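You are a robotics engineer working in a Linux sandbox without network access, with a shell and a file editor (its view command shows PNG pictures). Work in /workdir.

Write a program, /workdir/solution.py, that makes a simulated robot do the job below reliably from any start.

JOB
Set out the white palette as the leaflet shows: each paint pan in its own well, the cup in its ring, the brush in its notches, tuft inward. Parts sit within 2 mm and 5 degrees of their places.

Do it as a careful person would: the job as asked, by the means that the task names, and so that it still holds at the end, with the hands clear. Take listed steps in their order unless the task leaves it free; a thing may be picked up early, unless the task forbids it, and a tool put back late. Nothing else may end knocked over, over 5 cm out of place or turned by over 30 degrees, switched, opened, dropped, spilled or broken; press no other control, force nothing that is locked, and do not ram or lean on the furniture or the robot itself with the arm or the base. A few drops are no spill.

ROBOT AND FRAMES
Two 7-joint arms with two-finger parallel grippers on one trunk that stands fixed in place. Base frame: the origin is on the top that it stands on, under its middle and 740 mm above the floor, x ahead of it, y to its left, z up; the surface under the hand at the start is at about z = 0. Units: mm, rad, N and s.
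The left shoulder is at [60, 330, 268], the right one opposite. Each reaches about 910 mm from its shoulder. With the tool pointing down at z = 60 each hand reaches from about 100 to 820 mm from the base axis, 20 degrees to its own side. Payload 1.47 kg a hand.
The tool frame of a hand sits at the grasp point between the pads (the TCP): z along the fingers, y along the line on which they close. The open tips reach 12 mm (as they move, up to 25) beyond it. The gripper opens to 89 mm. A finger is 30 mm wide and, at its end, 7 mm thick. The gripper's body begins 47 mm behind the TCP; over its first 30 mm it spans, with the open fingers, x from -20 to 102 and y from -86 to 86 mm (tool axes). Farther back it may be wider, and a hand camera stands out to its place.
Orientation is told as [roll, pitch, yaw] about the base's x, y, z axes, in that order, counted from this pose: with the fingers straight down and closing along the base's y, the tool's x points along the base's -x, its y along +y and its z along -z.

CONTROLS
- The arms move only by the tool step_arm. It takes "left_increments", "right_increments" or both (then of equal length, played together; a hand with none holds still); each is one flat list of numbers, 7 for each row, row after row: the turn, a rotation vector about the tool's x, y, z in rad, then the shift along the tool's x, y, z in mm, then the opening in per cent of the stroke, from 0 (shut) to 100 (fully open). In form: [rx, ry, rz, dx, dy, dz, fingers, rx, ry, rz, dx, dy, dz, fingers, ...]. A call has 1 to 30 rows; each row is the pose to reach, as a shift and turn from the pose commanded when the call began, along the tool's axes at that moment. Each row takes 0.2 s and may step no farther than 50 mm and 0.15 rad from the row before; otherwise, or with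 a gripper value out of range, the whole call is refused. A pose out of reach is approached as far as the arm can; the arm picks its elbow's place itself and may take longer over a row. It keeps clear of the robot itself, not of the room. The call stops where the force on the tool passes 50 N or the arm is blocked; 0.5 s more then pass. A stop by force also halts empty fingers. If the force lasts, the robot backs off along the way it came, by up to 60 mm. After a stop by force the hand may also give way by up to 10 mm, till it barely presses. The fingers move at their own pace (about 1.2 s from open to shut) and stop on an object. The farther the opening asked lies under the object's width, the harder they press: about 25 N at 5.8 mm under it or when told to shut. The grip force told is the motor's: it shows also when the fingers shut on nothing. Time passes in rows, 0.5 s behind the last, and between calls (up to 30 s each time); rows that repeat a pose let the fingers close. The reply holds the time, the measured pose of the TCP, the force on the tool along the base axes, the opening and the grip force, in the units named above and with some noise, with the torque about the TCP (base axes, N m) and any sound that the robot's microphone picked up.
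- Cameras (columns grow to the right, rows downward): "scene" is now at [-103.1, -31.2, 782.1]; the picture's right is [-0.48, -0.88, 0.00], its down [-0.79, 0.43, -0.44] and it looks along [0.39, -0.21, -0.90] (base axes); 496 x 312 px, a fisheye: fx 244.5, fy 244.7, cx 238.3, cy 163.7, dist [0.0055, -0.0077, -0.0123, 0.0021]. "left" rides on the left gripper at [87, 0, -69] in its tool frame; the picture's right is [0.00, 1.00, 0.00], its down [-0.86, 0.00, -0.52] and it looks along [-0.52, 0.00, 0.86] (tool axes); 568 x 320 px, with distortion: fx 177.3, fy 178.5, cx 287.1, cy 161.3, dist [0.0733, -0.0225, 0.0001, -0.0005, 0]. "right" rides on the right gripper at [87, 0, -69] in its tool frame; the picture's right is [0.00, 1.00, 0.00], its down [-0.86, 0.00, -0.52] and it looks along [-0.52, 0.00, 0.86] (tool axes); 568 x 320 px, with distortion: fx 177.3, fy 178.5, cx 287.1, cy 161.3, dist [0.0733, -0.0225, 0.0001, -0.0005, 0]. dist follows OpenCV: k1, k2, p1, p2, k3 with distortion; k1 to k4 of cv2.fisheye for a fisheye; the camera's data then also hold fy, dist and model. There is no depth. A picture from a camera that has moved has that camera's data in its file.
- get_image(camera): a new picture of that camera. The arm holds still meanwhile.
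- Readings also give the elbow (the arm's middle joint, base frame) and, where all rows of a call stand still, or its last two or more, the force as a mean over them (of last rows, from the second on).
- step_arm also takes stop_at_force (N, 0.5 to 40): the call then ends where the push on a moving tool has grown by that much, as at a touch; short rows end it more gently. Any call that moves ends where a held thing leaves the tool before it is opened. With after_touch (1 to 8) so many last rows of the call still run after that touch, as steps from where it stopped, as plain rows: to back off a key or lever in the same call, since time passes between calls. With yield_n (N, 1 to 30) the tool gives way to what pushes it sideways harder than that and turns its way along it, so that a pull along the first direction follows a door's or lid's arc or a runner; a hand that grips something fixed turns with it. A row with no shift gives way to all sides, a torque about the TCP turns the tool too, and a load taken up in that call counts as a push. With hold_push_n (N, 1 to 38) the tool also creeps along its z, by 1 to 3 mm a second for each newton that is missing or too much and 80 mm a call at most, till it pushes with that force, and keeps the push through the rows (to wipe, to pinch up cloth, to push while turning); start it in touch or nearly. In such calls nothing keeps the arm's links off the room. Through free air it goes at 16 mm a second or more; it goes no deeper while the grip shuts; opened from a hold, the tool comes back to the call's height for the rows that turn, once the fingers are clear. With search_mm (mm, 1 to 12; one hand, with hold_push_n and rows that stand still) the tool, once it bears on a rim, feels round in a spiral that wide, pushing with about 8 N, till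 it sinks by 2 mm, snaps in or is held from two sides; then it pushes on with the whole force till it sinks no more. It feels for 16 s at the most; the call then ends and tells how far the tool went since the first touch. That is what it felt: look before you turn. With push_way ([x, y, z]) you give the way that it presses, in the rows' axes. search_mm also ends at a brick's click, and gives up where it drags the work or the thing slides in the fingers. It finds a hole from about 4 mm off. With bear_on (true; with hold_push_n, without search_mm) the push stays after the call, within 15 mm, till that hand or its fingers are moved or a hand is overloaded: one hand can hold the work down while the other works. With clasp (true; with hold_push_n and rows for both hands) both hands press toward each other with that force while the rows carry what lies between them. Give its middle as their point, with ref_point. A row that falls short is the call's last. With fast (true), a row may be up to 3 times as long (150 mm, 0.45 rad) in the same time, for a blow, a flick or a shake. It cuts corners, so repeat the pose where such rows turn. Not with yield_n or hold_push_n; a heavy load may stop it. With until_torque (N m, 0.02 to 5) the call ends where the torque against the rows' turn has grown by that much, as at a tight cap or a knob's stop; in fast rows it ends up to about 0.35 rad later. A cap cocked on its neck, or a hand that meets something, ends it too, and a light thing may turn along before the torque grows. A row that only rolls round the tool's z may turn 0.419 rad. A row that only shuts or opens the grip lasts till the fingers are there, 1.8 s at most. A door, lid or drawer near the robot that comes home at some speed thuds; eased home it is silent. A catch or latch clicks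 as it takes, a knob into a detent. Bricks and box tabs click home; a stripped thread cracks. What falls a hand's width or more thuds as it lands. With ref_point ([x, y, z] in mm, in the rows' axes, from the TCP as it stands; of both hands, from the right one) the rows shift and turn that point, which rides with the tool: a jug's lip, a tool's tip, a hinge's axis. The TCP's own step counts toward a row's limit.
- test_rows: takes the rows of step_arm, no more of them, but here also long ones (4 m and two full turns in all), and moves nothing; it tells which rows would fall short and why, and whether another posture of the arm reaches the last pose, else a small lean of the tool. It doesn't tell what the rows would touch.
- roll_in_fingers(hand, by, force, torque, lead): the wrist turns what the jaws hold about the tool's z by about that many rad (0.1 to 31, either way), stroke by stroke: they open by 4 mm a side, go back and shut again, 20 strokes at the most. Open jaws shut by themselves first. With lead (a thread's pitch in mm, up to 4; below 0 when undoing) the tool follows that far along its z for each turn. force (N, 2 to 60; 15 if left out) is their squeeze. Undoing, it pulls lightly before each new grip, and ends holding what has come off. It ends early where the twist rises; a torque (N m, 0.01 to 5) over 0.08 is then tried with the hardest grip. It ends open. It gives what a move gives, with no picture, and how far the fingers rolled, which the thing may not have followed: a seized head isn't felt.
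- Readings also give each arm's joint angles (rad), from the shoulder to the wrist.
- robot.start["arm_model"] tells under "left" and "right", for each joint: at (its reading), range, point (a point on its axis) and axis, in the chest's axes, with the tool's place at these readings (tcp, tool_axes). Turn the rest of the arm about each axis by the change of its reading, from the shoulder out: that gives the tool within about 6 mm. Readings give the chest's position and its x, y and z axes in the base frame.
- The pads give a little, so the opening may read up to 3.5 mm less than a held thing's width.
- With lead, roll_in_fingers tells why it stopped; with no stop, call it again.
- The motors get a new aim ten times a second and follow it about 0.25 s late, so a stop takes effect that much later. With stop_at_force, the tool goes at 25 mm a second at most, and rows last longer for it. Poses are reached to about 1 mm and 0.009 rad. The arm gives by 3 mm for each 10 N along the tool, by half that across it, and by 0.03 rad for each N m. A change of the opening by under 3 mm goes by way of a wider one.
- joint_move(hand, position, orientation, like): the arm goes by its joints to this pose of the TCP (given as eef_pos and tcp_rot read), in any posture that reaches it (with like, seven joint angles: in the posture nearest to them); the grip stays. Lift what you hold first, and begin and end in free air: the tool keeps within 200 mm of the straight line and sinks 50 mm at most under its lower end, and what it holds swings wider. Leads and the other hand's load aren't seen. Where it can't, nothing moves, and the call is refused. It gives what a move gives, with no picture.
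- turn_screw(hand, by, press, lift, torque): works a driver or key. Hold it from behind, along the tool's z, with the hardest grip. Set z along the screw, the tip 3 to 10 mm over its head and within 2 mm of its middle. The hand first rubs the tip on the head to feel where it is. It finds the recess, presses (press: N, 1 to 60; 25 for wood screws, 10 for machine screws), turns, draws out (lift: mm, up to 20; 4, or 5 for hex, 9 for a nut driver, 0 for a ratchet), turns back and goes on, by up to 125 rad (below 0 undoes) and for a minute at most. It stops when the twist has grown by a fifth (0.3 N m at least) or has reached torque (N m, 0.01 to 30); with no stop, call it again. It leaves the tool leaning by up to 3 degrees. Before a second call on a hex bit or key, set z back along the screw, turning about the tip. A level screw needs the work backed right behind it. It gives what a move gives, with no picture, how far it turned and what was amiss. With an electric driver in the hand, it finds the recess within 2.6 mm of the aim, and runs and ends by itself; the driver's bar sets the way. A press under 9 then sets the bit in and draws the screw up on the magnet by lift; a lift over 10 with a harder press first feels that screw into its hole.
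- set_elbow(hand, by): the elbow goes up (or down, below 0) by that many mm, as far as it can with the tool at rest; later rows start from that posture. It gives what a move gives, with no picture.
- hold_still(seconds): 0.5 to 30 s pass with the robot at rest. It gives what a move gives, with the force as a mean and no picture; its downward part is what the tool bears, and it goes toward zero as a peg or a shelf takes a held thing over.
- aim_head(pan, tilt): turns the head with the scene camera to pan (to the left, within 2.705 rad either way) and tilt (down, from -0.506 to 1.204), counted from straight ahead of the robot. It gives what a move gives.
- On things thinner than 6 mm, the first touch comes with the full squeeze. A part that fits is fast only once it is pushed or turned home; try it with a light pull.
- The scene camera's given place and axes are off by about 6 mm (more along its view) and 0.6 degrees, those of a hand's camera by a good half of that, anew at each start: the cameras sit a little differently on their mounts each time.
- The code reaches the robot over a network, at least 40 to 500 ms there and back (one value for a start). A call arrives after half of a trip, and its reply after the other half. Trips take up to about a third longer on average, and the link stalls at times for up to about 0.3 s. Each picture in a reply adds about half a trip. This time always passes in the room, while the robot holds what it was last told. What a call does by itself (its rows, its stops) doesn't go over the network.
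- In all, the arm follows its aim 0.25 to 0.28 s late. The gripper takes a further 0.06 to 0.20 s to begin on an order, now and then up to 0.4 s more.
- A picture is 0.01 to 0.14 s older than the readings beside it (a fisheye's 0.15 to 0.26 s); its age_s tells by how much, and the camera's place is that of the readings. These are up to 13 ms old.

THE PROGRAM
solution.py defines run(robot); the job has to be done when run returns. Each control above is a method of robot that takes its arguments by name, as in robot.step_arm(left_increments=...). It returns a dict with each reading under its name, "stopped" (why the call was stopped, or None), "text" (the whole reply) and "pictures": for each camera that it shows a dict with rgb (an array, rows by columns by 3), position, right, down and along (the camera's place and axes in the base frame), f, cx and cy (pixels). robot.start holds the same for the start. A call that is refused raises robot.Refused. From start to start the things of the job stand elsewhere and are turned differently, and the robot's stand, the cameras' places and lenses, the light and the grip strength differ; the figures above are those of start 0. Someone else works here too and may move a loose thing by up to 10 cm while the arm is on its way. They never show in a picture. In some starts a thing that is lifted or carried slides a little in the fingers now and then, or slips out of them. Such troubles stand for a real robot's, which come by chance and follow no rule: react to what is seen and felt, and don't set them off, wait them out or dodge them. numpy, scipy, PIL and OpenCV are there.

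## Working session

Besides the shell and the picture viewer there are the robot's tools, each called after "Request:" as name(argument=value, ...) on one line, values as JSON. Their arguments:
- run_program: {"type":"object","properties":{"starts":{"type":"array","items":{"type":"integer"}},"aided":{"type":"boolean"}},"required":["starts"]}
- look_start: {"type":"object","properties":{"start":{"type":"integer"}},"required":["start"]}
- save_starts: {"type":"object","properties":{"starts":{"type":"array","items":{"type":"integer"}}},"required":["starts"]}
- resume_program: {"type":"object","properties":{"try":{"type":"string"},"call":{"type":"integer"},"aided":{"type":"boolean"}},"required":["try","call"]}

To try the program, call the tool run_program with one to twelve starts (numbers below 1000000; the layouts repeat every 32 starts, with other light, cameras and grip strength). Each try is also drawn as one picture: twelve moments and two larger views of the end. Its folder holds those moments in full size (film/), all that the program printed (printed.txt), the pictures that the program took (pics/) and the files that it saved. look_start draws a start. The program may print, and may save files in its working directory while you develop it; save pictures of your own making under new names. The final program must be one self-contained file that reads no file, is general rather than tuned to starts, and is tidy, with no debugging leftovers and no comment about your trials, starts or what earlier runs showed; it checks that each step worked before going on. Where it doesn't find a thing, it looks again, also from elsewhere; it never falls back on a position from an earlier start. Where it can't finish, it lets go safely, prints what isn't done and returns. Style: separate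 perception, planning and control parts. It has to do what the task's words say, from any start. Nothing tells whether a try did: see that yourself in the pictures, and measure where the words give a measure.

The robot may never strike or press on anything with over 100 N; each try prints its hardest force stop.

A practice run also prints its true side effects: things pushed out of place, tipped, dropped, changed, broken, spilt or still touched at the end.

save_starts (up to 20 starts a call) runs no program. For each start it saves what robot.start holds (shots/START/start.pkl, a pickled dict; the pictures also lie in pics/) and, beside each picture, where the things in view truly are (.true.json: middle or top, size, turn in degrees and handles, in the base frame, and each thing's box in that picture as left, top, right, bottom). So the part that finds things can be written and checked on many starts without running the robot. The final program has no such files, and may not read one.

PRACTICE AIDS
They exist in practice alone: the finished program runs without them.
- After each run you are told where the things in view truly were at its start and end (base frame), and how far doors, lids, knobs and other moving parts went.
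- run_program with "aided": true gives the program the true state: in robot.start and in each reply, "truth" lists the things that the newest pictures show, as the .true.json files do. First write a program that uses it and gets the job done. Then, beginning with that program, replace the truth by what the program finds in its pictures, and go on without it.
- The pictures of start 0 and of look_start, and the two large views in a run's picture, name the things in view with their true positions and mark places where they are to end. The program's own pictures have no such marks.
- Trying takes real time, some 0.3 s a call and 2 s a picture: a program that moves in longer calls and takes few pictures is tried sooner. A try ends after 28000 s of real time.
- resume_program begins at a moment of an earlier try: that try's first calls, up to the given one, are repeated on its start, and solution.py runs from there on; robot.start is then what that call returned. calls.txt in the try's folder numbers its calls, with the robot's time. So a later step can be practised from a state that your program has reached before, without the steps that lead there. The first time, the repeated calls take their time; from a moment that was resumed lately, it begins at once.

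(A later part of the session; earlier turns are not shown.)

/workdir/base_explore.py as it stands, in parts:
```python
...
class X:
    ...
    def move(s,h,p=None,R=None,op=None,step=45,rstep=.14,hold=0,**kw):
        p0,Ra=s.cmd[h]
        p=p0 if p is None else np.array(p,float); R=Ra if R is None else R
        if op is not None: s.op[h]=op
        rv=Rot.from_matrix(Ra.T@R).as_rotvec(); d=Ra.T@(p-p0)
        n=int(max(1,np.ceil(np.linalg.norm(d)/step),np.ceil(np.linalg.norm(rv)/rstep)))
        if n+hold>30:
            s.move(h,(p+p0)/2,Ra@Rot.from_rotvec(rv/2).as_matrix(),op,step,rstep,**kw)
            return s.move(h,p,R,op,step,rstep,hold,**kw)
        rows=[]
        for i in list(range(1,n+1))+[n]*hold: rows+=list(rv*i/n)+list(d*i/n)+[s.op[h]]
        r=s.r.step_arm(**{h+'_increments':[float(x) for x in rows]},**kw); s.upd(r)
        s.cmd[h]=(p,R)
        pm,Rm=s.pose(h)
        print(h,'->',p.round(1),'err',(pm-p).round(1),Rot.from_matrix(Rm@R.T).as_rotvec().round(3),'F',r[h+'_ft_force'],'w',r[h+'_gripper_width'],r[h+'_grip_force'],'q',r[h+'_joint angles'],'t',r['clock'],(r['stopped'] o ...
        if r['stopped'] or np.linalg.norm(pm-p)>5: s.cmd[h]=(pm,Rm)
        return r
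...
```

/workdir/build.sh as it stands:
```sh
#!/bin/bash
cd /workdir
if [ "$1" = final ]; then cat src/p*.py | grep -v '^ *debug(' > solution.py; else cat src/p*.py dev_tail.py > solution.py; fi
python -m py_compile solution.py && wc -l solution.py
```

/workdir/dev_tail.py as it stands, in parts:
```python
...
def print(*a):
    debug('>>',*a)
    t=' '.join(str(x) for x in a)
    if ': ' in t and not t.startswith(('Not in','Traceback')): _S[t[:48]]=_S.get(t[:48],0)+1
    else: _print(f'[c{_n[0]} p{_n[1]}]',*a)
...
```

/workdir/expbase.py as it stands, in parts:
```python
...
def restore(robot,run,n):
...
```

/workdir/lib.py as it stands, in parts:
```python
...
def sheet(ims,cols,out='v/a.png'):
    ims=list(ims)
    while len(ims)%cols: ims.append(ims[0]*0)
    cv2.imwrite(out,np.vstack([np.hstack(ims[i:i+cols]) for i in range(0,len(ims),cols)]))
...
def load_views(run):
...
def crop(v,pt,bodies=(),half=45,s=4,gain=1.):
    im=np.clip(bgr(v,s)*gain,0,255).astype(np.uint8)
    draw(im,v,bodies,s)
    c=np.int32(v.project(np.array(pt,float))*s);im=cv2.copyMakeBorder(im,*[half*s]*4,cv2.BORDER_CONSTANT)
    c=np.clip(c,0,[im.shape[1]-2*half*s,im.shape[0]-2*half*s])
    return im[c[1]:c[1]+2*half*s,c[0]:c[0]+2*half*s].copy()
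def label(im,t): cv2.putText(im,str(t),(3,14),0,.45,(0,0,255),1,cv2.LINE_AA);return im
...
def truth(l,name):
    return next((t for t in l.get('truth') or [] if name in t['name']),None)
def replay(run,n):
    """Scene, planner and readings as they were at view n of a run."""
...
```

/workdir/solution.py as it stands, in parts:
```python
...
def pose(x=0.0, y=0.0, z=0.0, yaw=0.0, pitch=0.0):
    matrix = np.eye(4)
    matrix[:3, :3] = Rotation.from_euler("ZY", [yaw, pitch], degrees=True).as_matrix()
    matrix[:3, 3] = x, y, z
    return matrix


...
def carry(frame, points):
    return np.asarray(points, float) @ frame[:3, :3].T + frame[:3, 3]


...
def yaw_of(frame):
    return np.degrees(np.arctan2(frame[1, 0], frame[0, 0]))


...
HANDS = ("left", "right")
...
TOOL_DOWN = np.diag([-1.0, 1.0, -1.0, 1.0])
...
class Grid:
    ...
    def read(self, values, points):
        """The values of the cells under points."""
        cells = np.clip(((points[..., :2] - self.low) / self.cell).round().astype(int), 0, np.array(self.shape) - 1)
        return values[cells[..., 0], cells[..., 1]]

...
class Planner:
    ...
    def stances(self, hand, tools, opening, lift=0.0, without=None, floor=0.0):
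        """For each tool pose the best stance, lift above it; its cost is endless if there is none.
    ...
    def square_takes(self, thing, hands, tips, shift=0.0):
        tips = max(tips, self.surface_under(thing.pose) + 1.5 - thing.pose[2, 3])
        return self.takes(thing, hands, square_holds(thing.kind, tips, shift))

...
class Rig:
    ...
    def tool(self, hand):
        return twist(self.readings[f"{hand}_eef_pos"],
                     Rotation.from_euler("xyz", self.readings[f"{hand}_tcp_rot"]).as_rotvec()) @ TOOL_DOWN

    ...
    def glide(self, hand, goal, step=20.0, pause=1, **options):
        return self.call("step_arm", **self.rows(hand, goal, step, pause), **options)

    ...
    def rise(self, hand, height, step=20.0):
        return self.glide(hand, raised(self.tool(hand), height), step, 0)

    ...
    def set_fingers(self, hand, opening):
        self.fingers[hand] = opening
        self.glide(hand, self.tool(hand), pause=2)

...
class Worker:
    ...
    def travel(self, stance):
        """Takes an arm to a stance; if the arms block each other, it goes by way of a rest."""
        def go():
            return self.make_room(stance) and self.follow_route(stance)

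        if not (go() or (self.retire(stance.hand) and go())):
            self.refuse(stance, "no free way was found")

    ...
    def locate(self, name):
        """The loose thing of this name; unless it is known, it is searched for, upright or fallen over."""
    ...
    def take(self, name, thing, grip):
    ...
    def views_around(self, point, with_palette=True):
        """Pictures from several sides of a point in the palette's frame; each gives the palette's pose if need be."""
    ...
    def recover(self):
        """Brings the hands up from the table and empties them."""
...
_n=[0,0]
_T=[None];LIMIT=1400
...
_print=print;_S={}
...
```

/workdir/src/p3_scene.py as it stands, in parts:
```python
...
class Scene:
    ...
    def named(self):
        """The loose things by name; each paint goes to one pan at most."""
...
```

```bash
cd /workdir; cat > t64.py <<'EOF'
from lib import *
L=load_views('042_start75');ims=[]
for i in (23,24,25,26,70,71,72,110):
    l=L[i];t=truth(l,'yellow');print(i,l['call'],t and (t['centre'],t['yaw'],t['tilt']))
    ims.append(label(crop(l['v'],[342,595,25],half=40,s=4),i))
sheet(ims,4)
EOF
python t64.py; grep -n "fit yellow" runs/042_start75/debug.txt | head; cat src/p1_see.py | sed -n 135,445p
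```

```text
23 70 ([333.0, 594.0, 26.0], -100.0, 164)
24 73 ([333.0, 594.0, 26.0], -100.0, 164)
25 75 ([333.0, 594.0, 26.0], -100.0, 164)
26 77 ([333.0, 594.0, 26.0], -100.0, 164)
70 208 ([333.0, 594.0, 26.0], -100.0, 164)
71 210 ([333.0, 594.0, 26.0], -100.0, 164)
72 213 ([333.0, 594.0, 26.0], -100.0, 164)
110 477 ([333.0, 594.0, 26.0], -100.0, 164)
    def spline(self):
        return ndimage.spline_filter(self.rgb.mean(axis=2, dtype=float))


class Grid:
    """A level grid of points over the table: rows along x, columns along y."""

    def __init__(self, low, high, cell):
        self.low, self.cell = np.array(low, float), cell
        self.xy = np.stack(np.meshgrid(*[np.arange(a, b, cell) for a, b in zip(low, high)], indexing="ij"), -1)
        self.shape = self.xy.shape[:2]

    def at(self, height):
        return np.dstack([self.xy, np.full(self.shape, height)])

    def read(self, values, points):
        """The values of the cells under points."""
        cells = np.clip(((points[..., :2] - self.low) / self.cell).round().astype(int), 0, np.array(self.shape) - 1)
        return values[cells[..., 0], cells[..., 1]]

    def footprint(self, body, margin=0.0):
        mask = np.zeros(self.shape, np.uint8)
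        corners = cv2.convexHull(((body[:, :2] - self.low) / self.cell)[:, ::-1].round().astype(np.int32))
        cv2.fillConvexPoly(mask, corners, 1)
        cv2.polylines(mask, [corners], True, 1, 1 + 2 * round(margin / self.cell))
        return mask > 0


# ---- Parts ---------------------------------------------------------------------------

ON_SURFACE = (8, 8, 0, 0, 0, 25)
AT_ANY_HEIGHT = (8, 8, 10, 0, 0, 25)
AT_ANY_SLOPE = (8, 8, 20, 0, 15, 25)


@dataclass
class Fit:
    pose: np.ndarray
    colours: np.ndarray     # of the kind's layers
    score: float            # share of the patch's contrast that the shape explains

    @property
    def tone(self):
        """Of the last layer: a pan's paint, the brush's ferrule."""
        return tone(self.colours[-1])


def weigh(kind, differences):
    return differences - (1 - kind.shading) * differences.mean(axis=1, keepdims=True)


class Patch:
    """The pixels of a view on and around a part, and the background behind it."""

    def __init__(self, view, kind, frame, blur, band, masked):
        self.view = view
        bodies = [carry(frame, layer) for layer in kind.layers]
        usable = ~(view.hidden | view.cover(masked, 1))
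        body = view.cover(bodies, band - 1)
        rows, columns = np.nonzero(view.cover(bodies, band) & usable)
        image = cv2.GaussianBlur(view.balanced, (0, 0), blur) if blur else view.balanced
        outside = (usable & ~body).astype(np.float32)
        spread = cv2.GaussianBlur(np.dstack([image * outside[..., None], outside]), (0, 0), 3)[rows, columns]
        self.seen = image[rows, columns]
        self.background = (spread[:, :3] + 1e-3 * TABLE_COLOUR) / (spread[:, 3:] + 1e-3)
        self.size = len(rows)
        self.pixels = view.straighten(np.c_[columns, rows].astype(float)) if self.size else None

    def match(self, kind, frame, softness):
        """Draws the part with the colours that fit best; gives what is left over, and the colours."""
        shares = np.ones((self.size, 1))
        for layer in kind.layers:
            corners = self.view.pinhole(carry(frame, layer))
            corners = corners[cv2.convexHull(corners.astype(np.float32), returnPoints=False)[:, 0]]
            inward = unit(np.roll(corners, -1, axis=0) - corners) @ [[0, 1], [-1, 0]]
            depth = (self.pixels @ inward.T - (corners * inward).sum(1)).min(axis=1, keepdims=True)
            covered = special.ndtr(depth / softness)
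            shares = np.hstack([shares * (1 - covered), covered])
        wanted = self.seen - shares[:, :1] * self.background
        expected = np.outer(np.arange(shares.shape[1]) > 0, 0.75 * WHITE)
        colours = np.linalg.solve(shares.T @ shares + 0.1 * np.eye(len(expected)), shares.T @ wanted + 0.1 * expected)
        return weigh(kind, wanted - shares @ colours), colours[1:]


def fit_part(kind, views, guess, spread=ON_SURFACE, axes=None, masked=(), rough=True):
    """Moves a part's pose until its drawing matches the views; None if they don't show it.

    spread tells how far it may shift along and turn about the axes (its own, unless given).
    """
    spread = np.array(spread, float)
    spread[3] *= kind is not BRUSH
    spread[5] *= kind is not CUP
    free = np.flatnonzero(spread)
    pivot = guess.copy()
    pivot[:3, :3] = (guess if axes is None else axes)[:3, :3]
    pivot[:3, 3] = carry(guess, [0, 0, kind.top])
    hold = inv(pivot) @ guess

    def placed(x):
        change = np.zeros(6)
        change[free] = x[:-1]
        return pivot @ twist(change[:3], np.radians(change[3:])) @ hold

    def errors(x):
        frame = placed(x)
        left = [patch.match(kind, frame, np.hypot(x[-1], blur))[0].ravel() / 12 for patch in patches]
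        return np.concatenate(left + [x[:-1] / spread[free], [(x[-1] - 0.9) * 4]])

    x = np.r_[np.zeros(len(free)), 0.9]
    for blur, band in [(2.0, 7), (0.8, 4), (0, 3)][0 if rough else 1:]:
        patches = [Patch(view, kind, placed(x), blur, band, masked) for view in views]
        patches = [patch for patch in patches if patch.size > 40]
        if not patches:
            return None
        slopes = lambda x: optimize.approx_fprime(x, errors, 0.02)
        x = optimize.least_squares(errors, x, slopes, loss="soft_l1", ftol=1e-3, max_nfev=12).x
    matches = [patch.match(kind, placed(x), abs(x[-1])) for patch in patches]
    left = sum((rest ** 2).sum() for rest, _ in matches)
    contrast = sum((weigh(kind, patch.seen - patch.background) ** 2).sum() for patch in patches)
    return Fit(placed(x), np.median([colours for _, colours in matches], axis=0), 1 - left / contrast)


def tone(rgb):
    """Lightness, warmth and greenness of colours, scaled so that distances tell paints apart."""
    red, green, blue = np.moveaxis(np.log(np.maximum(rgb, 0) + 15), -1, 0)
    return np.stack([(red + green + blue) / 4, red - blue, 2 * green - red - blue], -1).astype(np.float32)


PAINT_TONES = tone(np.array(list(PAINTS.values())))


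def is_cup_blue(colours):
    tones = tone(colours)
    return (tones[..., 1] < -0.3) & (abs(tones[..., 2]) < 0.27)


def is_handle_red(colours):
    tones = tone(colours)
    return (tones[..., 1] > 0.15) & (tones[..., 2] < -0.3)


def blobs(grid, mask, least_area):
    """Centre, direction, length and width of each connected region of a mask."""
    labels, _ = ndimage.label(mask)
    for label, window in enumerate(ndimage.find_objects(labels), 1):
        cells = grid.xy[window][labels[window] == label]
        if len(cells) * grid.cell ** 2 >= least_area:
            centre = cells.mean(axis=0)
            _, sizes, (along, _) = np.linalg.svd(cells - centre, full_matrices=False)
            yield centre, along, *(sizes * np.sqrt(12 / len(cells)))


def suggest_pans(view, grid, height):
    """Poses of patches that have a paint's colour and about its size."""
    points = grid.at(height + PAN.top)
    tones = tone(view.sample(cv2.GaussianBlur(view.balanced, (0, 0), 0.6), points))
    references = np.vstack([PAINT_TONES, tone(np.array([TABLE_COLOUR * 0.6, TABLE_COLOUR, TABLE_COLOUR * 1.5, WHITE]))])
    nearest = np.argmin([((tones - reference) ** 2).sum(-1) for reference in references], axis=0)
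    nearest[view.sample(~view.hidden, points) < 0.99] = -1
    if height:
        nearest[(nearest == list(PAINTS).index("grey")) & ~is_bluish(tones, [view])] = -1
    found = []
    for index in range(len(PAINTS)):
        mask = ndimage.binary_opening(nearest == index, np.ones((4, 4)))
        found += [pose(*centre, height, np.degrees(np.arctan2(along[1], along[0])) + 90)
                  for centre, along, length, width in blobs(grid, mask, 150) if 16 < length < 48 and width < 36]
    return found


def suggest_cups(view, grid, height):
    """Poses of blue rings as wide as the cup's rim."""
    tones = tone(view.sample(view.balanced, grid.at(height + CUP.top)))
    blue = np.clip(-tones[..., 1] - 0.15, 0, 0.25)
    radius = norm(np.indices((25, 25)) - 12, axis=0) * grid.cell
    rim, inside = (radius > 17) & (radius < 21), radius < 13
    score = cv2.filter2D(blue, -1, (rim / rim.sum() - inside / inside.sum()).astype(np.float32))
    peaks = (score == ndimage.maximum_filter(score, 21)) & (score > 0.06)
    return [pose(*xy, height) for xy in grid.xy[peaks][np.argsort(-score[peaks])[:3]]]


def best_matches(grid, image, size, kernel, least):
    """Places and yaws at which a kernel, a function of offsets up to a size, fits an image best; the best first."""
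    half = round(size / grid.cell)
    offsets = (np.indices((2 * half + 1,) * 2).transpose(1, 2, 0) - half) * grid.cell
    yaws = np.arange(0, 180, 3)
    kernels = [kernel(*abs(offsets @ pose(yaw=yaw)[:2, :2]).transpose(2, 0, 1)) for yaw in yaws]
    scores = [cv2.filter2D(image, -1, (weights / abs(weights).sum()).astype(np.float32), borderType=cv2.BORDER_CONSTANT)
              for weights in kernels]
    best = np.max(scores, axis=0)
    best += np.linspace(0, 1e-4, best.size).reshape(best.shape)     # breaks ties
    peaks = (best == ndimage.maximum_filter(best, 25)) & (best > least)
    found = zip(best[peaks], grid.xy[peaks], yaws[np.argmax(scores, axis=0)[peaks]])
    return [pose(*xy, 0, yaw) for _, xy, yaw in sorted(found, key=lambda peak: -peak[0])]


def suggest_brushes(view, grid, height):
    """Poses of slim red bars as long as the handle, each way round."""
    def kernel(along, across):
        handle, surround = (along < 56) & (across < 3), (along < 72) & (across < 13) & ((along > 60) | (across > 7))
        return handle / handle.sum() - surround / surround.sum()

    red = is_handle_red(view.sample(view.balanced, grid.at(height))).astype(np.float32)
    bars = [bar @ pose(-HANDLE_MIDDLE, 0, height) for bar in best_matches(grid, red, 74, kernel, 0.27)[:2]]
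    return bars + [bar @ END_FOR_END for bar in bars]


def seam_contrast(kind, view, places, yaw):
    """How well a view shows, at each of some places, a box with a bright top and a dark seam round it; 1 at best."""
    x, y, z = kind.shape.max(axis=0)
    levels = []
    for margin in (-2.0, 2.2):
        points = [point for share in (-0.7, -0.25, 0.25, 0.7) for sign in (-1, 1)
                  for point in [(sign * (x + margin), share * y, z), (share * x, sign * (y + margin), z)]]
        levels.append(view.sample(view.paleness, places[:, None] + carry(pose(yaw=yaw), points)))
    return np.clip((levels[0] - levels[1]) / 0.1, -2, 1).mean(axis=1)


def suggest_toppled(kind, views, places):
    """How well all views show a toppled pan at the best of some places, and its pose."""
    yaws = range(0, 180, 12)
    scores = np.mean([[seam_contrast(kind, view, places, yaw) for yaw in yaws] for view in views], axis=0)
    turn, place = np.unravel_index(scores.argmax(), scores.shape)
    return scores.max(), pose(*places[place], yaws[turn])


def paint_ahead(kind, views, frame):
    """Of the two poses of a toppled pan that look alike from above, the one with the darker side toward +x."""
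    def paleness(turned):
        view = max(views, key=lambda view: unit(view.origin - turned[:3, 3]) @ turned[:3, 0])
        points = box(0, 8, 0.35 * kind.top, 0.65 * kind.top, x=kind.shape[:, 0].max())
        return np.median(view.sample(view.paleness, carry(turned, points)[None]))

    return min(frame, frame @ pose(yaw=180), key=paleness)


def suggest_blue_lumps(view, grid):
    """Places of patches that have the cup's colour and about its size."""
    mask = ndimage.binary_opening(is_cup_blue(view.sample(view.balanced, grid.at(CUP.top / 2))), np.ones((3, 3)))
    return [pose(*centre) for centre, _, length, _ in blobs(grid, mask, 600) if length < 80]


def fit_toppled_cup(views, places, spread):
    """The kind and the fit of a cup, on its side or upturned, at the bluest of some places; (None, None) for none."""
    core = places[:, None] + box(20, 20, 12, 26)
    shares = np.mean([is_cup_blue(view.sample(view.balanced, core)).mean(axis=1) for view in views], axis=0)
    place = np.median(places[shares > shares.max() - 0.03], axis=0)
    guesses = [(CUP_UPTURNED, 0)] + [(CUP_ON_SIDE, yaw) for yaw in (0, 45, 90, 135)]
    fits = [(kind, fit_part(kind, views, pose(*place, yaw), spread)) for kind, yaw in guesses if shares.max() > 0.6]
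    debug('cup fits', shares.max(), place, [fit and (float(round(fit.score, 3)), fit.pose[:3, 3], round(yaw_of(fit.pose))) for _, fit in fits])
    return max(((kind, fit) for kind, fit in fits if fit), key=lambda pair: pair[1].score, default=(None, None))


def mouth_ahead(views, frame):
    """Of the two poses of a cup on its side, the one with the mouth toward +x, judged by the end best seen."""
    view, turned = max(itertools.product(views, (frame, frame @ pose(yaw=180))),
                       key=lambda pair: unit(pair[0].origin - carry(pair[1], [17, 0, 20])) @ pair[1][:3, 0])
    is_bottom = is_cup_blue(view.sample(view.balanced, carry(turned, lying_drum(8, 17))[None])).mean() > 0.6
    return turned @ pose(yaw=180 * is_bottom)


SUGGEST = {PAN: suggest_pans, CUP: suggest_cups, BRUSH: suggest_brushes}


def paint_distances(tones):
    """How far a tone is from each paint, allowing for cameras that show colours paler or more vivid."""
    distances = [norm(PAINT_TONES * [1, vivid, vivid] - tones, axis=1) for vivid in (0.8, 1.0, 1.2, 1.4)]
    return dict(zip(PAINTS, np.min(distances, axis=0)))


def nearest_paint(tones):
    return min(paint_distances(tones).items(), key=lambda item: item[1])[0]


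def could_be(name, fit):
    """Whether no other paint is much nearer to the colour seen."""
    distances = paint_distances(fit.tone)
    return name not in PAINTS or distances[name] < min(distances.values()) + 0.15


def is_bluish(tones, views):
    """Grey paint is a little bluer than the white plate, which tells it from shadows and empty wells."""
    return tones[..., 1] < np.median([view.white_warmth for view in views]) - 0.035


def is_handle(fit):
    """Whether a fitted brush lies on the handle, whichever way round."""
    return fit.score > 0.7 and is_handle_red(fit.colours[1])


def is_convincing(kind, fit, on_plate=()):
    """Whether a fitted shape has the colours of its kind; on_plate are its views if it lies on the palette."""
    if fit is None or fit.score < 0.6:
        return False
    if kind is PAN:
        _, rim, paint = fit.colours
        name = nearest_paint(fit.tone)
        if paint_distances(fit.tone)[name] > 0.48:
            return False
        if on_plate:
            return name != "grey" or is_bluish(fit.tone, on_plate)
        if name in ("grey", "black") and (paint.max() > min(rim.min() - 25, 175) or norm(fit.tone[1:]) > 0.22):
            return False
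        return 70 < rim.min() and rim.max() < 380 and np.ptp(rim) < 0.22 * rim.max()
    if kind in (CUP_ON_SIDE, CUP_UPTURNED):
        return fit.score > 0.75 and is_cup_blue(fit.colours[-1 if kind is CUP_UPTURNED else 0])
    if kind is CUP:
        _, rim, inside = tone(fit.colours)
        return fit.colours[1].min() > 40 and rim[1] < min(-0.25, inside[1] - 0.15) and abs(inside[2]) < 0.2
    return is_handle_red(fit.colours[1]) and fit.tone[1] > 0.2 and fit.tone[2] > -0.05
```

View /workdir/v/a.png

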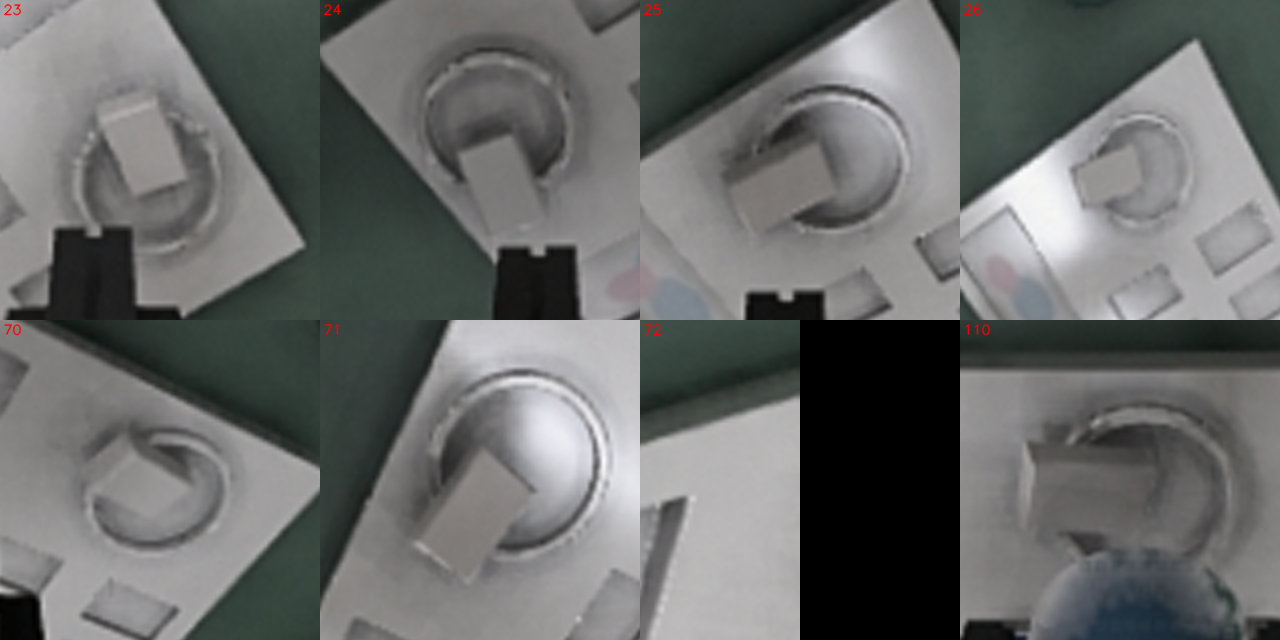

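```bash
cd /workdir; cat > t65.py <<'EOF'
from lib import *
for d in sorted(glob.glob('runs/*/views.pkl')):
    run=d.split('/')[1];S={}
    try:
        with open(d,'rb') as f:
            i=-1
            while True:
                try: l=pickle.load(f);i+=1
                except EOFError: break
                for t in l.get('truth') or []:
                    if 'pan' in t['name'] and (t['tilt']>8 or t['centre'][2]>19.5) and t['centre'][2]<45 and l['last'][l['cam'].replace('scene','left')+'_grip_force']<5 or ('pan' in t['name'] and t['tilt']>70):
                        S.setdefault((t['name'].split()[0],tuple(map(int,t['centre'])),int(t['tilt'])),[]).append(i)
    except Exception as e: print(run,e);continue
    S={k:v for k,v in S.items() if len(v)>2}
    if S: print(run,*[f"{k[0]}{k[1]} t{k[2]} v{v[0]}-{v[-1]}" for k,v in S.items()],sep=' | ')
EOF
python t65.py; grep -c "left the fingers" runs/0[2-4]*/debug.txt | grep -v ":0"; sed -n 1,134p src/p1_see.py
```

```text
014_start15 | pink(298, 38, 20) t10 v38-41
014_start9 | blue(285, 4, 22) t0 v43-46 | brown(184, 137, 6) t180 v70-124
018_start9 | brown(184, 137, 6) t180 v0-3 | brown(224, 57, 21) t166 v4-7 | brown(329, 64, 22) t180 v8-11
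019_start9 | brown(184, 137, 6) t180 v0-5
020_start9 | grey(328, -18, 20) t16 v3-125 | grey(327, -18, 20) t16 v18-35 | grey(328, -18, 20) t15 v37-61 | yellow(284, 193, 20) t8 v63-125 | black(378, -262, 15) t90 v111-118
021_start9 | grey(328, -19, 20) t17 v0-21
022_start9 | grey(227, 64, 20) t14 v1-19 | black(239, 37, 22) t180 v1-8
023_start9 | grey(227, 63, 20) t15 v0-6 | black(379, -275, 6) t180 v0-17 | grey(227, 64, 20) t14 v7-10
024_start2 | purple(298, 477, 6) t180 v35-39
028_start34 | grey(283, 534, 6) t180 v61-65
028_start6 | orange(295, -74, 6) t180 v27-31 | purple(345, 115, 20) t9 v47-50 | teal(388, -96, 10) t90 v65-69 | beige(441, 104, 10) t90 v80-228
029_start6 | beige(441, 104, 10) t90 v0-4 | beige(447, 90, 10) t90 v5-10
036_start36 | teal(168, 76, 6) t180 v47-51
036_start37 | teal(410, -131, 10) t90 v43-47
040_start33 | pink(223, 196, 6) t180 v8-13 | pink(274, 184, 6) t180 v14-27 | pink(274, 183, 6) t180 v28-30 | pink(341, 176, 10) t90 v32-38
042_start75 | yellow(333, 594, 26) t164 v22-110 | yellow(334, 594, 26) t164 v111-116 | yellow(335, 594, 26) t165 v117-122 | yellow(336, 596, 26) t165 v123-128 | yellow(336, 596, 26) t166 v129-131 | yellow(337, 596, 26) t166 v132-137 | yellow(337, 596, 25) t166 v138-205 | yellow(338, 596, 25) t166 v206-208 | yellow(338, 596, 25) t167 v209-214 | yellow(339, 596, 25) t167 v215-226 | yellow(340, 596, 25) t168 v227-288 | yellow(340, 595, 25) t168 v289-294 | yellow(341, 595, 25) t168 v295-306 | yellow(342, 595, 25) t169 v307-315
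runs/020_start9/debug.txt:1
runs/024_start10/debug.txt:1
runs/024_start2/debug.txt:1
runs/028_start3/debug.txt:1
runs/028_start34/debug.txt:2
runs/028_start6/debug.txt:5
runs/036_start36/debug.txt:1
runs/036_start37/debug.txt:1
runs/042_start68/debug.txt:1
runs/042_start75/debug.txt:3
# ======================================================================================
# Perception
# ======================================================================================

# A lens holds a camera's corrections: shift, turn, share of the focal length, centre.
LENS_SPREAD = np.array([3, 3, 7, 0.007, 0.007, 0.007, 0.01, 2, 2])


def finger_blocks(opening):
    """Convex blocks that cover both fingers, in the tool's frame."""
    inner, tip = opening / 2, tip_depth(opening)
    blocks = [box(30, 8, tip - 20, tip, y=inner + 4), box(32, 13, tip - 62, tip - 18, y=inner + 6.5),
              np.vstack([box(38, 16, tip - 62, tip - 44, y=inner + 11), box(38, 56, -88, -78, y=inner / 2 + 34)])]
    return blocks + [block * [1, -1, 1] for block in blocks]


class View:
    """A picture with its camera; for a hand's camera also the tool's pose, its opening and its load."""

    def __init__(self, picture, lens=None, tool=None, opening=None, load=()):
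        self.picture = picture
        self.rgb = picture["rgb"].astype(np.float32)
        self.axes = np.array([picture["right"], picture["down"], picture["along"]])
        self.origin = np.array(picture["position"])
        self.lens = np.zeros(len(LENS_SPREAD)) if lens is None else lens
        self.tool, self.load = tool, list(load)
        self.palette = None     # its pose, if this view gave it
        self.hidden = np.zeros(self.rgb.shape[:2], bool)
        if tool is not None:
            self.hidden = self.cover([carry(tool, block) for block in finger_blocks(opening)], 2)
            self.hidden[-20:] = True

    def seen_in(self, frame):
        """The same view with its camera's place given in another frame."""
        view = copy.copy(self)
        view.origin, view.axes = carry(inv(frame), self.origin), self.axes @ frame[:3, :3]
        return view

    def rays(self, points, lens=None):
        """Points in the camera's frame."""
        lens = self.lens if lens is None else lens
        local = (np.asarray(points, float) - self.origin) @ self.axes.T - lens[:3]
        return local @ Rotation.from_rotvec(lens[3:6]).as_matrix()

    def optics(self, lens=None):
        lens = self.lens if lens is None else lens
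        picture = self.picture
        return (np.array([picture["f"], picture["fy"]]) * (1 + lens[6]),
                np.array([picture["cx"], picture["cy"]]) + lens[7:9])

    def project(self, points, lens=None):
        """Pixels of points; those behind the camera land far outside the picture."""
        ray, k = self.rays(points, lens), self.picture["dist"]
        if self.picture["model"] == "fisheye":
            angle = np.arctan2(norm(ray[..., :2], axis=-1, keepdims=True), ray[..., 2:])
            flat = unit(ray[..., :2]) * angle * np.polyval([*k[3::-1], 1], np.minimum(angle, 1.3) ** 2)
        else:
            flat = ray[..., :2] / np.maximum(ray[..., 2:], 1.0)
            square = np.minimum((flat ** 2).sum(-1, keepdims=True), 3.2)
            skew = np.array([k[3], k[2]])
            flat = flat * (np.polyval([k[4], k[1], k[0], 1], square) + 2 * (flat @ skew)[..., None]) + square * skew
        focal, centre = self.optics(lens)
        return flat * focal + centre

    def straighten(self, pixels):
        """Where a pinhole camera would show these pixels of a hand's camera."""
        focal, centre = self.optics()
        flat = ((pixels - centre) / focal)[:, None]
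        return cv2.undistortPoints(flat, np.eye(3), np.asarray(self.picture["dist"], float))[:, 0] * focal[0]

    def pinhole(self, points):
        ray = self.rays(points)
        return ray[:, :2] / np.maximum(ray[:, 2:], 1.0) * self.optics()[0][0]

    def cover(self, bodies, margin=0):
        """Mask of the pixels that convex bodies cover."""
        mask = np.zeros(self.rgb.shape[:2], np.uint8)
        for body in bodies:
            corners = np.clip(self.project(body), -3000, 3000).round().astype(np.int32)
            cv2.fillConvexPoly(mask, cv2.convexHull(corners), 1)
        return cv2.dilate(mask, cv2.getStructuringElement(cv2.MORPH_ELLIPSE, (2 * margin + 1,) * 2)) > 0

    def sample(self, image, points):
        """An image's values at a grid of points; zero outside the picture."""
        pixels = np.clip(self.project(points), -9, 9999).astype(np.float32)
        return cv2.remap(image.astype(np.float32), pixels[..., 0], pixels[..., 1], cv2.INTER_LINEAR)

    def shows(self, points):
        return self.sample(~self.hidden, np.reshape(points, (1, -1, 3)))[0] > 0.99

    def table_share(self, points):
        return self.sample(self.table, np.reshape(points, (1, -1, 3))).mean()

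    def shows_bare(self, corners):
        """Whether an area of the table is bare, as far as the fingers and their load leave it in sight."""
        area = self.cover([corners], 2) & ~self.hidden & ~self.cover(self.load, 4)
        return self.table[area].sum() >= 0.8 * area.sum()

    def surroundings(self, reach, cell):
        """A grid over the table below the camera."""
        return Grid(self.origin[:2] - reach, self.origin[:2] + reach, cell)

    def range_to(self, frame):
        return norm(frame[:3, 3] - self.origin)

    def table(self):
        """Mask of the bare green table."""
        level = np.log(cv2.GaussianBlur(self.rgb, (0, 0), 1.0) + 4)
        green = level[..., 1] - (level[..., 0] + level[..., 2]) / 2
        warmth = level[..., 0] - level[..., 2]
        mask = (green > 0.085) & (green < 0.27) & (level[..., 1] > np.log(26)) & ~self.hidden
        return mask & (abs(warmth - np.median(warmth[mask])) < 0.13) if mask.any() else mask

    def balanced(self):
        """The picture with its colour cast and exposure taken out by the table's colour."""
        return self.rgb * TABLE_COLOUR / np.median(self.rgb[self.table], axis=0) if self.table.any() else self.rgb

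    def white(self):
        """Mask of what is bright and colourless."""
        colours = self.balanced
        return (colours.min(axis=2) > 125) & (np.ptp(colours, axis=2) < 0.16 * colours.max(axis=2)) & ~self.hidden

    def white_warmth(self):
        return np.median(tone(self.balanced[self.white])[:, 1]) if self.white.any() else 0.0

    def paleness(self):
        return np.log(cv2.GaussianBlur(self.balanced.min(axis=2), (0, 0), 0.5) + 15)
```

```bash
cd /workdir; cat src/p2_palette.py | sed -n 1,75p; grep -n "TAKE" runs/042_start73/debug.txt runs/042_start69/debug.txt runs/042_start65/debug.txt runs/042_start79/debug.txt | grep -E "teal|purple|beige" | cut -c1-70
```

```text
# ---- The palette ---------------------------------------------------------------------

def palette_edges():
    """Points on the plate's outline, its wells' rims and the paints' borders, the way to their dark side, and names."""
    rectangles = [("outline", 0, 0, PLATE_TOP, PLATE_LENGTH, PLATE_WIDTH), ("well", *MIXING_WELL)]
    for name in PAINTS:
        x, y, z = PLACES[name][:3, 3]
        rectangles += [("well", x, y, PLATE_TOP, *WELL_SIZE), (name, x, y, z + PAN.top, *PAINT_SIZE)]
    points, normals, names = [], [], []
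    for name, x, y, z, *size in rectangles:
        for axis, sign in itertools.product((0, 1), (-1, 1)):
            across, along = np.eye(3)[axis] * sign, np.eye(3)[1 - axis]
            for share in np.linspace(-0.5, 0.5, round(size[1 - axis] / 5) + 1)[1:-1]:
                points.append([x, y, z] + across * size[axis] / 2 + along * share * size[1 - axis])
                normals.append(across if name == "outline" else -across)
                names.append(name)
    return np.array(points), np.array(normals), np.array(names)


EDGE_POINTS, EDGE_NORMALS, EDGE_NAMES = palette_edges()
ON_OUTLINE, ON_PAINT = EDGE_NAMES == "outline", np.isin(EDGE_NAMES, list(PAINTS))


@dataclass
class Edges:
    """The palette's edge points that a view should show, and the steps in brightness found for them."""
    chosen: np.ndarray      # indices of the points
    points: np.ndarray      # in the palette's frame
    pixels: np.ndarray      # of the steps
    across: np.ndarray      # their directions
    found: np.ndarray
    noise: np.ndarray       # in pixels

    def misses(self, view, frame, lens):
        return ((view.project(carry(frame, self.points), lens) - self.pixels) * self.across).sum(1)


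@dataclass
class PaletteFit:
    pose: np.ndarray
    lens: np.ndarray
    holds: bool = False
    marks: int = 0          # number of points inside the outline that lie on an edge
    doubt: float = np.inf   # how far the edges leave the pose open, in mm


def find_edges(view, frame, lens, reach, scene):
    """Searches across the palette's edges for the step from bright to dark."""
    points, normals = carry(frame, EDGE_POINTS), EDGE_NORMALS @ frame[:3, :3].T
    pixels = view.project(points, lens)
    along = unit(view.project(points + 0.1 * np.cross([0, 0, 1], normals), lens) - pixels)
    across = along @ [[0, 1], [-1, 0]]
    across *= np.sign(((view.project(points + 0.1 * normals, lens) - pixels) * across).sum(1, keepdims=True))
    side = ON_OUTLINE * ((view.project(points * [1, 1, 0], lens) - pixels) * across).sum(1)
    steps = np.arange(-reach - 2, reach + 2.01, 0.25)
    lines = pixels[:, None] + steps[:, None] * across[:, None]

    def is_clear(bodies):
        mask = (view.hidden | view.cover(bodies, 1)).astype(np.uint8)
        return ~ndimage.map_coordinates(mask, lines.T[::-1], order=0, cval=1).any(axis=0)

    standing, pans = scene.covering(view, frame)
    expected = np.where(ON_PAINT, np.isin(EDGE_NAMES, list(scene.seated)), is_clear(pans)) & is_clear(standing)
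    steep = unit(view.origin - points)[:, 2] > np.where(ON_PAINT, 0.5, 0.35)
    chosen = np.flatnonzero(expected & steep & ((side < 2) | (side > reach + 2)))
    strips = lines[chosen, :, None] + np.array([[-1], [0], [1]]) * along[chosen, None, None]
    profiles = ndimage.map_coordinates(view.spline, strips.T[::-1], mode="nearest", prefilter=False).mean(axis=0).T
    fall = -4 * ndimage.gaussian_filter1d(profiles, 1.5, axis=1, order=1)
    peak = fall[:, 8:-8].argmax(axis=1) + 8
    before, top, after = (fall[np.arange(len(chosen)), peak + i] for i in (-1, 0, 1))
    offsets = steps[peak] + 0.125 * (before - after) / (before - 2 * top + after - 1e-9)
    found = (top > np.where(ON_OUTLINE & (side < 2), 8, 2.5)[chosen]) & (top >= before) & (top >= after)
    # A side of the plate that shows only as a sliver blurs into one step with the top's edge.
    lowered = EDGE_POINTS - np.outer((side > 0) & (side < 2), [0, 0, PLATE_TOP / 2])
    return Edges(chosen, lowered[chosen], pixels[chosen] + offsets[:, None] * across[chosen], across[chosen],
runs/042_start73/debug.txt:22:[c140 p34] TAKE purple [ 235.3 -286.5   
runs/042_start73/debug.txt:32:[c189 p40] TAKE teal [163.7 -94.    0. ]
runs/042_start73/debug.txt:44:[c231 p46] TAKE beige [227.8 447.    0. 
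runs/042_start69/debug.txt:24:[c145 p34] TAKE purple [ 299.1 -290.5   
runs/042_start69/debug.txt:34:[c192 p40] TAKE teal [ 409.5 -137.9    0
runs/042_start69/debug.txt:42:[c231 p46] TAKE beige [330.3 269.3   0. 
runs/042_start65/debug.txt:23:[c171 p41] TAKE purple [ 289.5 -125.7   
runs/042_start65/debug.txt:35:[c220 p47] TAKE teal [ 369.6 -267.1    0
runs/042_start65/debug.txt:45:[c265 p54] TAKE beige [256.6 366.    0. 
runs/042_start79/debug.txt:33:[c170 p37] TAKE purple [ 357.4 -168.7   
runs/042_start79/debug.txt:47:[c227 p44] TAKE teal [175.3   1.9   0. ]
runs/042_start79/debug.txt:73:[c297 p51] TAKE beige [125.7 202.3   0. 
```

```bash
cd /workdir; grep -n "TAKE blue" runs/042_start{73,69,79}/debug.txt | cut -c1-80; cat > exp12.py <<'EOF'

def tumble(w,name,at,height,pitch,rng):
    sc=w.scene;P=w.planner;rig=w.rig
    for _ in range(3):
        th=w.locate(name);best=None
        G=[g for g in P.square_takes(th,HANDS,5.5) if g.hold[2,0]>0.4 or g.hold[2,0]<-0.4 and abs(g.hold[2,0])<.6]
        G=[g for g in G if np.degrees(np.arcsin(g.hold[2,0]))<-20]
        G.sort(key=lambda g:(g.width!=rng.choice([19,30,30]),g.take.cost))
        for g in G[:6]:
            own=pose(yaw=yaw_of(g.hold@TOOL_DOWN))
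            tools=np.array([sc.palette@at@pose(z=height,yaw=y,pitch=pitch)@inv(own)@g.hold for y in rng.uniform(0,360,12)])
            st=min(P.stances(g.take.hand,tools,g.width+14,30,th),key=lambda s:s.cost)
            if st.cost<5: best=g,st;break
        if not best: _print('no way',name);return
        try: w.take(name,th,best[0]);w.travel(best[1]);break
        except (Setback,Slip) as e: _print('retry',e);w.recover()
    else: return
    h=best[0].take.hand;rig.rise(h,-30);rig.loads[h]=None;rig.set_fingers(h,best[0].width+14);rig.rise(h,50)
    V=w.views_around(carry(at,[*rng.uniform(-15,15,2),16]),False)
    t=next((t for t in _T[0] if name in t['name']),None)
    _print(name,'p',_n[1],t and (carry(inv(sc.palette),t['centre']).round().tolist(),t['yaw'],t['tilt']))
def run(robot):
    w=restore(robot,RUN,VIEW);rng=np.random.default_rng(VIEW+int(RUN[-2:]))
    for name,at in zip(['blue','teal','green','beige','brown','grey'],SPOTS):
        try: tumble(w,name,pose(*at[:2]),at[2],112,rng)
        except (Setback,Lost,Slip) as e: _print(name,e);w.recover()
EOF
./build.sh; cat expbase.py exp12.py >> solution.py; echo "RUN,VIEW='042_start73',37;SPOTS=[(103,-10,44),(-95,5,46),(-40,-50,40),(-25,35,50),(30,-68,40),(85,45,40)]" >> solution.py
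```

```text
runs/042_start73/debug.txt:26:[c165 p37] TAKE blue [140.2 120.3   0. ] -152 righ
runs/042_start69/debug.txt:28:[c168 p37] TAKE blue [117.1 -89.9   0. ] 158 right
runs/042_start79/debug.txt:37:[c193 p40] TAKE blue [113.5 -71.3   0. ] 139 right
2397 solution.py
```

Request:
resume_program(try="042_start73", call=165, aided=true)

```text
start 73: the program ran to its end; ended at 302 s after 0 calls; force stops 0; side effects: none; picture: runs/043_start73/film.png
truly, at the start (base frame, mm): watercolour palette middle [278.0, 82.0, 15.0], turned -93.0 degrees; yellow paint pan middle [124.0, 18.0, 6.0], turned -158.0 degrees; orange paint pan middle [213.0, 371.0, 6.0], turned -99.0 degrees; red paint pan middle [149.0, -256.0, 6.0], turned -173.0 degrees; pink paint pan middle [280.0, 286.0, 6.0], turned 50.0 degrees; purple paint pan middle [234.0, -286.0, 6.0], turned -162.0 degrees; blue paint pan middle [139.0, 119.0, 6.0], turned -152.0 degrees; teal paint pan middle [164.0, -94.0, 6.0], turned 75.0 degrees; green paint pan middle [288.0, -118.0, 6.0], turned -109.0 degrees; beige paint pan middle [227.0, 448.0, 6.0], turned -69.0 degrees; brown paint pan middle [108.0, 184.0, 6.0], turned -59.0 degrees; grey paint pan middle [163.0, 225.0, 6.0], turned 168.0 degrees; black paint pan middle [336.0, -176.0, 6.0], turned -58.0 degrees; small water cup middle [370.0, 290.0, 17.0], turned 177.0 degrees; watercolour brush middle [411.0, -103.0, 15.0], turned -5.0 degrees; palette leaflet middle [571.0, 50.0, 133.0], turned -95.0 degrees
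truly, at the end (base frame, mm): watercolour palette middle [278.0, 82.0, 15.0], turned -93.0 degrees; yellow paint pan middle [284.0, 195.0, 18.0], turned -93.0 degrees; orange paint pan middle [282.0, 162.0, 18.0], turned -93.0 degrees; red paint pan middle [280.0, 129.0, 18.0], turned -93.0 degrees; pink paint pan middle [279.0, 95.0, 18.0], turned 87.0 degrees; purple paint pan middle [277.0, 63.0, 18.0], turned -93.0 degrees; blue paint pan middle [139.0, 119.0, 6.0], turned -152.0 degrees; teal paint pan middle [164.0, -94.0, 6.0], turned 75.0 degrees; green paint pan middle [288.0, -118.0, 6.0], turned -109.0 degrees; beige paint pan middle [227.0, 448.0, 6.0], turned -69.0 degrees; brown paint pan middle [108.0, 184.0, 6.0], turned -59.0 degrees; grey paint pan middle [163.0, 225.0, 6.0], turned 168.0 degrees; black paint pan middle [336.0, -176.0, 6.0], turned -58.0 degrees; small water cup middle [370.0, 290.0, 17.0], turned 177.0 degrees; watercolour brush middle [411.0, -103.0, 15.0], turned -5.0 degrees; brush rest middle [409.0, -117.0, 9.0], turned -95.0 degrees
no way blue
no way teal
no way green
no way beige
no way brown
no way grey
```

```bash
cd /workdir; cat > t66.py <<'EOF'
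from lib import *
L,sc,P=replay('042_start73',37);rng=np.random.default_rng(0)
for name in ['blue','teal','green']:
  th=sc.named()[name]
  G=[g for g in P.square_takes(th,HANDS,5.5) if g.hold[2,0]<-.4]
  print(name,[(g.take.hand[0],g.width,round(g.hold[2,0],2),round(yaw_of(g.hold@TOOL_DOWN))) for g in G])
  for pitch in (90,100,110):
    o=[]
    for g in G[:4]:
        own=pose(yaw=yaw_of(g.hold@TOOL_DOWN))
        tools=np.array([sc.palette@pose(103,-10)@pose(z=44,yaw=y,pitch=pitch)@inv(own)@g.hold for y in rng.uniform(0,360,12)])
        o.append(round(min(s.cost for s in P.stances(g.take.hand,tools,g.width+14,30,th)),1))
    print(pitch,o,tools[0,:3,3],tools[0,:3,2])
EOF
python t66.py
```

```text
blue [('l', 19, np.float64(-0.42), -90), ('r', 30, np.float64(-0.42), 0), ('r', 19, np.float64(-0.42), -90), ('l', 30, np.float64(-0.42), 0), ('l', 19, np.float64(-0.53), -90), ('r', 30, np.float64(-0.53), 0), ('r', 19, np.float64(-0.53), -90), ('l', 30, np.float64(-0.53), 0)]
90 [np.float64(inf), np.float64(1.5), np.float64(2.4), np.float64(2.1)] [267.36  14.27  44.33] [-0.13 -0.9  -0.42]
100 [np.float64(inf), np.float64(inf), np.float64(inf), np.float64(inf)] [281.06   8.53  38.47] [-0.54 -0.8  -0.26]
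110 [np.float64(inf), np.float64(inf), np.float64(inf), np.float64(inf)] [232.39 -29.12  32.78] [ 0.95  0.31 -0.09]
teal [('l', 19, np.float64(-0.42), 90), ('r', 19, np.float64(-0.42), 90), ('r', 30, np.float64(-0.42), 180), ('l', 30, np.float64(-0.42), 0), ('l', 30, np.float64(-0.42), 180), ('l', 19, np.float64(-0.53), 90), ('r', 19, np.float64(-0.53), 90), ('r', 30, np.float64(-0.53), 180), ('l', 30, np.float64(-0.53), 180), ('l', 30, np.float64(-0.53), 0)]
90 [np.float64(2.7), np.float64(1.8), np.float64(inf), np.float64(2.2)] [235.54 -39.26  44.33] [ 0.73  0.54 -0.42]
100 [np.float64(inf), np.float64(inf), np.float64(5.0), np.float64(inf)] [233.92  -2.18  38.47] [ 0.83 -0.49 -0.26]
110 [np.float64(inf), np.float64(inf), np.float64(inf), np.float64(inf)] [235.21 -35.3   32.78] [ 0.86  0.51 -0.09]
green [('l', 30, np.float64(-0.42), 0), ('r', 19, np.float64(-0.42), -90), ('l', 19, np.float64(-0.42), -90), ('r', 30, np.float64(-0.42), 180), ('l', 30, np.float64(-0.42), 180), ('l', 19, np.float64(-0.42), 90), ('r', 19, np.float64(-0.42), 90), ('r', 30, np.float64(-0.42), 0), ('l', 30, np.float64(-0.53), 0), ('r', 30, np.float64(-0.53), 0), ('r', 19, np.float64(-0.53), -90), ('l', 19, np.float64(-0.53), -90), ('r', 30, np.float64(-0.53), 180), ('l', 30, np.float64(-0.53), 180), ('r', 19, np.float64(-0.53), 90), ('l', 19, np.float64(-0.53), 90)]
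90 [np.float64(2.1), np.float64(3.4), np.float64(2.5), np.float64(3.3)] [231.41  -6.2   44.33] [ 0.84 -0.35 -0.42]
100 [np.float64(inf), np.float64(inf), np.float64(inf), np.float64(inf)] [295.35 -24.56  38.47] [-0.95  0.16 -0.26]
110 [np.float64(inf), np.float64(inf), np.float64(inf), np.float64(inf)] [258.63  12.45  32.78] [ 0.12 -0.99 -0.09]
```

```bash
cd /workdir; python - <<'EOF'
s=open('exp12.py').read()
s=s.replace("at[2],112,rng","at[2]+8,98,rng").replace("rng.uniform(0,360,12)","rng.uniform(0,360,24)").replace("st.cost<5","st.cost<6").replace("G[:6]","G[:10]")
s=s.replace("rig.set_fingers(h,best[0].width+14);rig.rise(h,50)","rig.fingers[h]=best[0].width+14;rig.glide(h,pose(*(-rig.tool(h)[:3,2]*[1,1,0]*rng.uniform(0,22)))@rig.tool(h),8,2);rig.rise(h,50)")
open('exp12.py','w').write(s)
EOF
./build.sh; cat expbase.py exp12.py >> solution.py; cat >> solution.py <<'EOF'
SPOTS=[(98,-10,44),(-95,5,46),(-40,-50,40),(-35,38,50),(30,-60,40),(80,40,40)]
_run=run
def run(robot):
    global RUN,VIEW
    RUN,VIEW='042_start73',37
    _run(robot)
EOF
```

```text
2397 solution.py
```

Request:
resume_program(try="042_start73", call=165, aided=true)

```text
start 73: the program crashed; ended at 302 s after 0 calls; force stops 0; side effects: none; picture: runs/044_start73/film.png
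truly, at the start (base frame, mm): watercolour palette middle [278.0, 82.0, 15.0], turned -93.0 degrees; yellow paint pan middle [124.0, 18.0, 6.0], turned -158.0 degrees; orange paint pan middle [213.0, 371.0, 6.0], turned -99.0 degrees; red paint pan middle [149.0, -256.0, 6.0], turned -173.0 degrees; pink paint pan middle [280.0, 286.0, 6.0], turned 50.0 degrees; purple paint pan middle [234.0, -286.0, 6.0], turned -162.0 degrees; blue paint pan middle [139.0, 119.0, 6.0], turned -152.0 degrees; teal paint pan middle [164.0, -94.0, 6.0], turned 75.0 degrees; green paint pan middle [288.0, -118.0, 6.0], turned -109.0 degrees; beige paint pan middle [227.0, 448.0, 6.0], turned -69.0 degrees; brown paint pan middle [108.0, 184.0, 6.0], turned -59.0 degrees; grey paint pan middle [163.0, 225.0, 6.0], turned 168.0 degrees; black paint pan middle [336.0, -176.0, 6.0], turned -58.0 degrees; small water cup middle [370.0, 290.0, 17.0], turned 177.0 degrees; watercolour brush middle [411.0, -103.0, 15.0], turned -5.0 degrees; palette leaflet middle [571.0, 50.0, 133.0], turned -95.0 degrees
truly, at the end (base frame, mm): watercolour palette middle [278.0, 82.0, 15.0], turned -93.0 degrees; yellow paint pan middle [284.0, 195.0, 18.0], turned -93.0 degrees; orange paint pan middle [282.0, 162.0, 18.0], turned -93.0 degrees; red paint pan middle [280.0, 129.0, 18.0], turned -93.0 degrees; pink paint pan middle [279.0, 95.0, 18.0], turned 87.0 degrees; purple paint pan middle [277.0, 63.0, 18.0], turned -93.0 degrees; blue paint pan middle [139.0, 119.0, 6.0], turned -152.0 degrees; teal paint pan middle [164.0, -94.0, 6.0], turned 75.0 degrees; green paint pan middle [288.0, -118.0, 6.0], turned -109.0 degrees; beige paint pan middle [227.0, 448.0, 6.0], turned -69.0 degrees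; brown paint pan middle [108.0, 184.0, 6.0], turned -59.0 degrees; grey paint pan middle [163.0, 225.0, 6.0], turned 168.0 degrees; black paint pan middle [336.0, -176.0, 6.0], turned -58.0 degrees; small water cup middle [370.0, 290.0, 17.0], turned 177.0 degrees; watercolour brush middle [411.0, -103.0, 15.0], turned -5.0 degrees; brush rest middle [409.0, -117.0, 9.0], turned -95.0 degrees
Traceback (most recent call last):
  File "solution.py", line 2464, in run
    _run(robot)
    ~~~~^^^^^^^
  File "solution.py", line 2457, in run
    try: tumble(w,name,pose(*at[:2]),at[2]+8,98,rng)
         ~~~~~~^^^^^^^^^^^^^^^^^^^^^^^^^^^^^^^^^^^^^
  File "solution.py", line 2447, in tumble
    try: w.take(name,th,best[0]);w.travel(best[1]);break
         ~~~~~~^^^^^^^^^^^^^^^^^
  File "solution.py", line 2389, in _t
    debug('TAKE',name,thing.pose[:3,3],round(yaw_of(thing.pose)),grip.take.hand,'w',grip.width,'lean',round(tilt_of(grip.take.tool@TOOL_DOWN)),'cost',round(grip.take.cost,1),round(grip.put.cost,1),'things',len(self.scene.things))
                                                                                                                                                                                    ^^^^^^^^^^^^^
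AttributeError: 'NoneType' object has no attribute 'cost'
```

```bash
cd /workdir; sed -i "s/RUN,VIEW='042_start73',37/RUN,VIEW='042_start69',37/; s/^SPOTS=.*/SPOTS=[(92,-30,44),(-60,-5,46),(-110,-45,40),(-85,45,50),(20,25,40),(115,50,40)]/" solution.py
```

```text
(no output)
```

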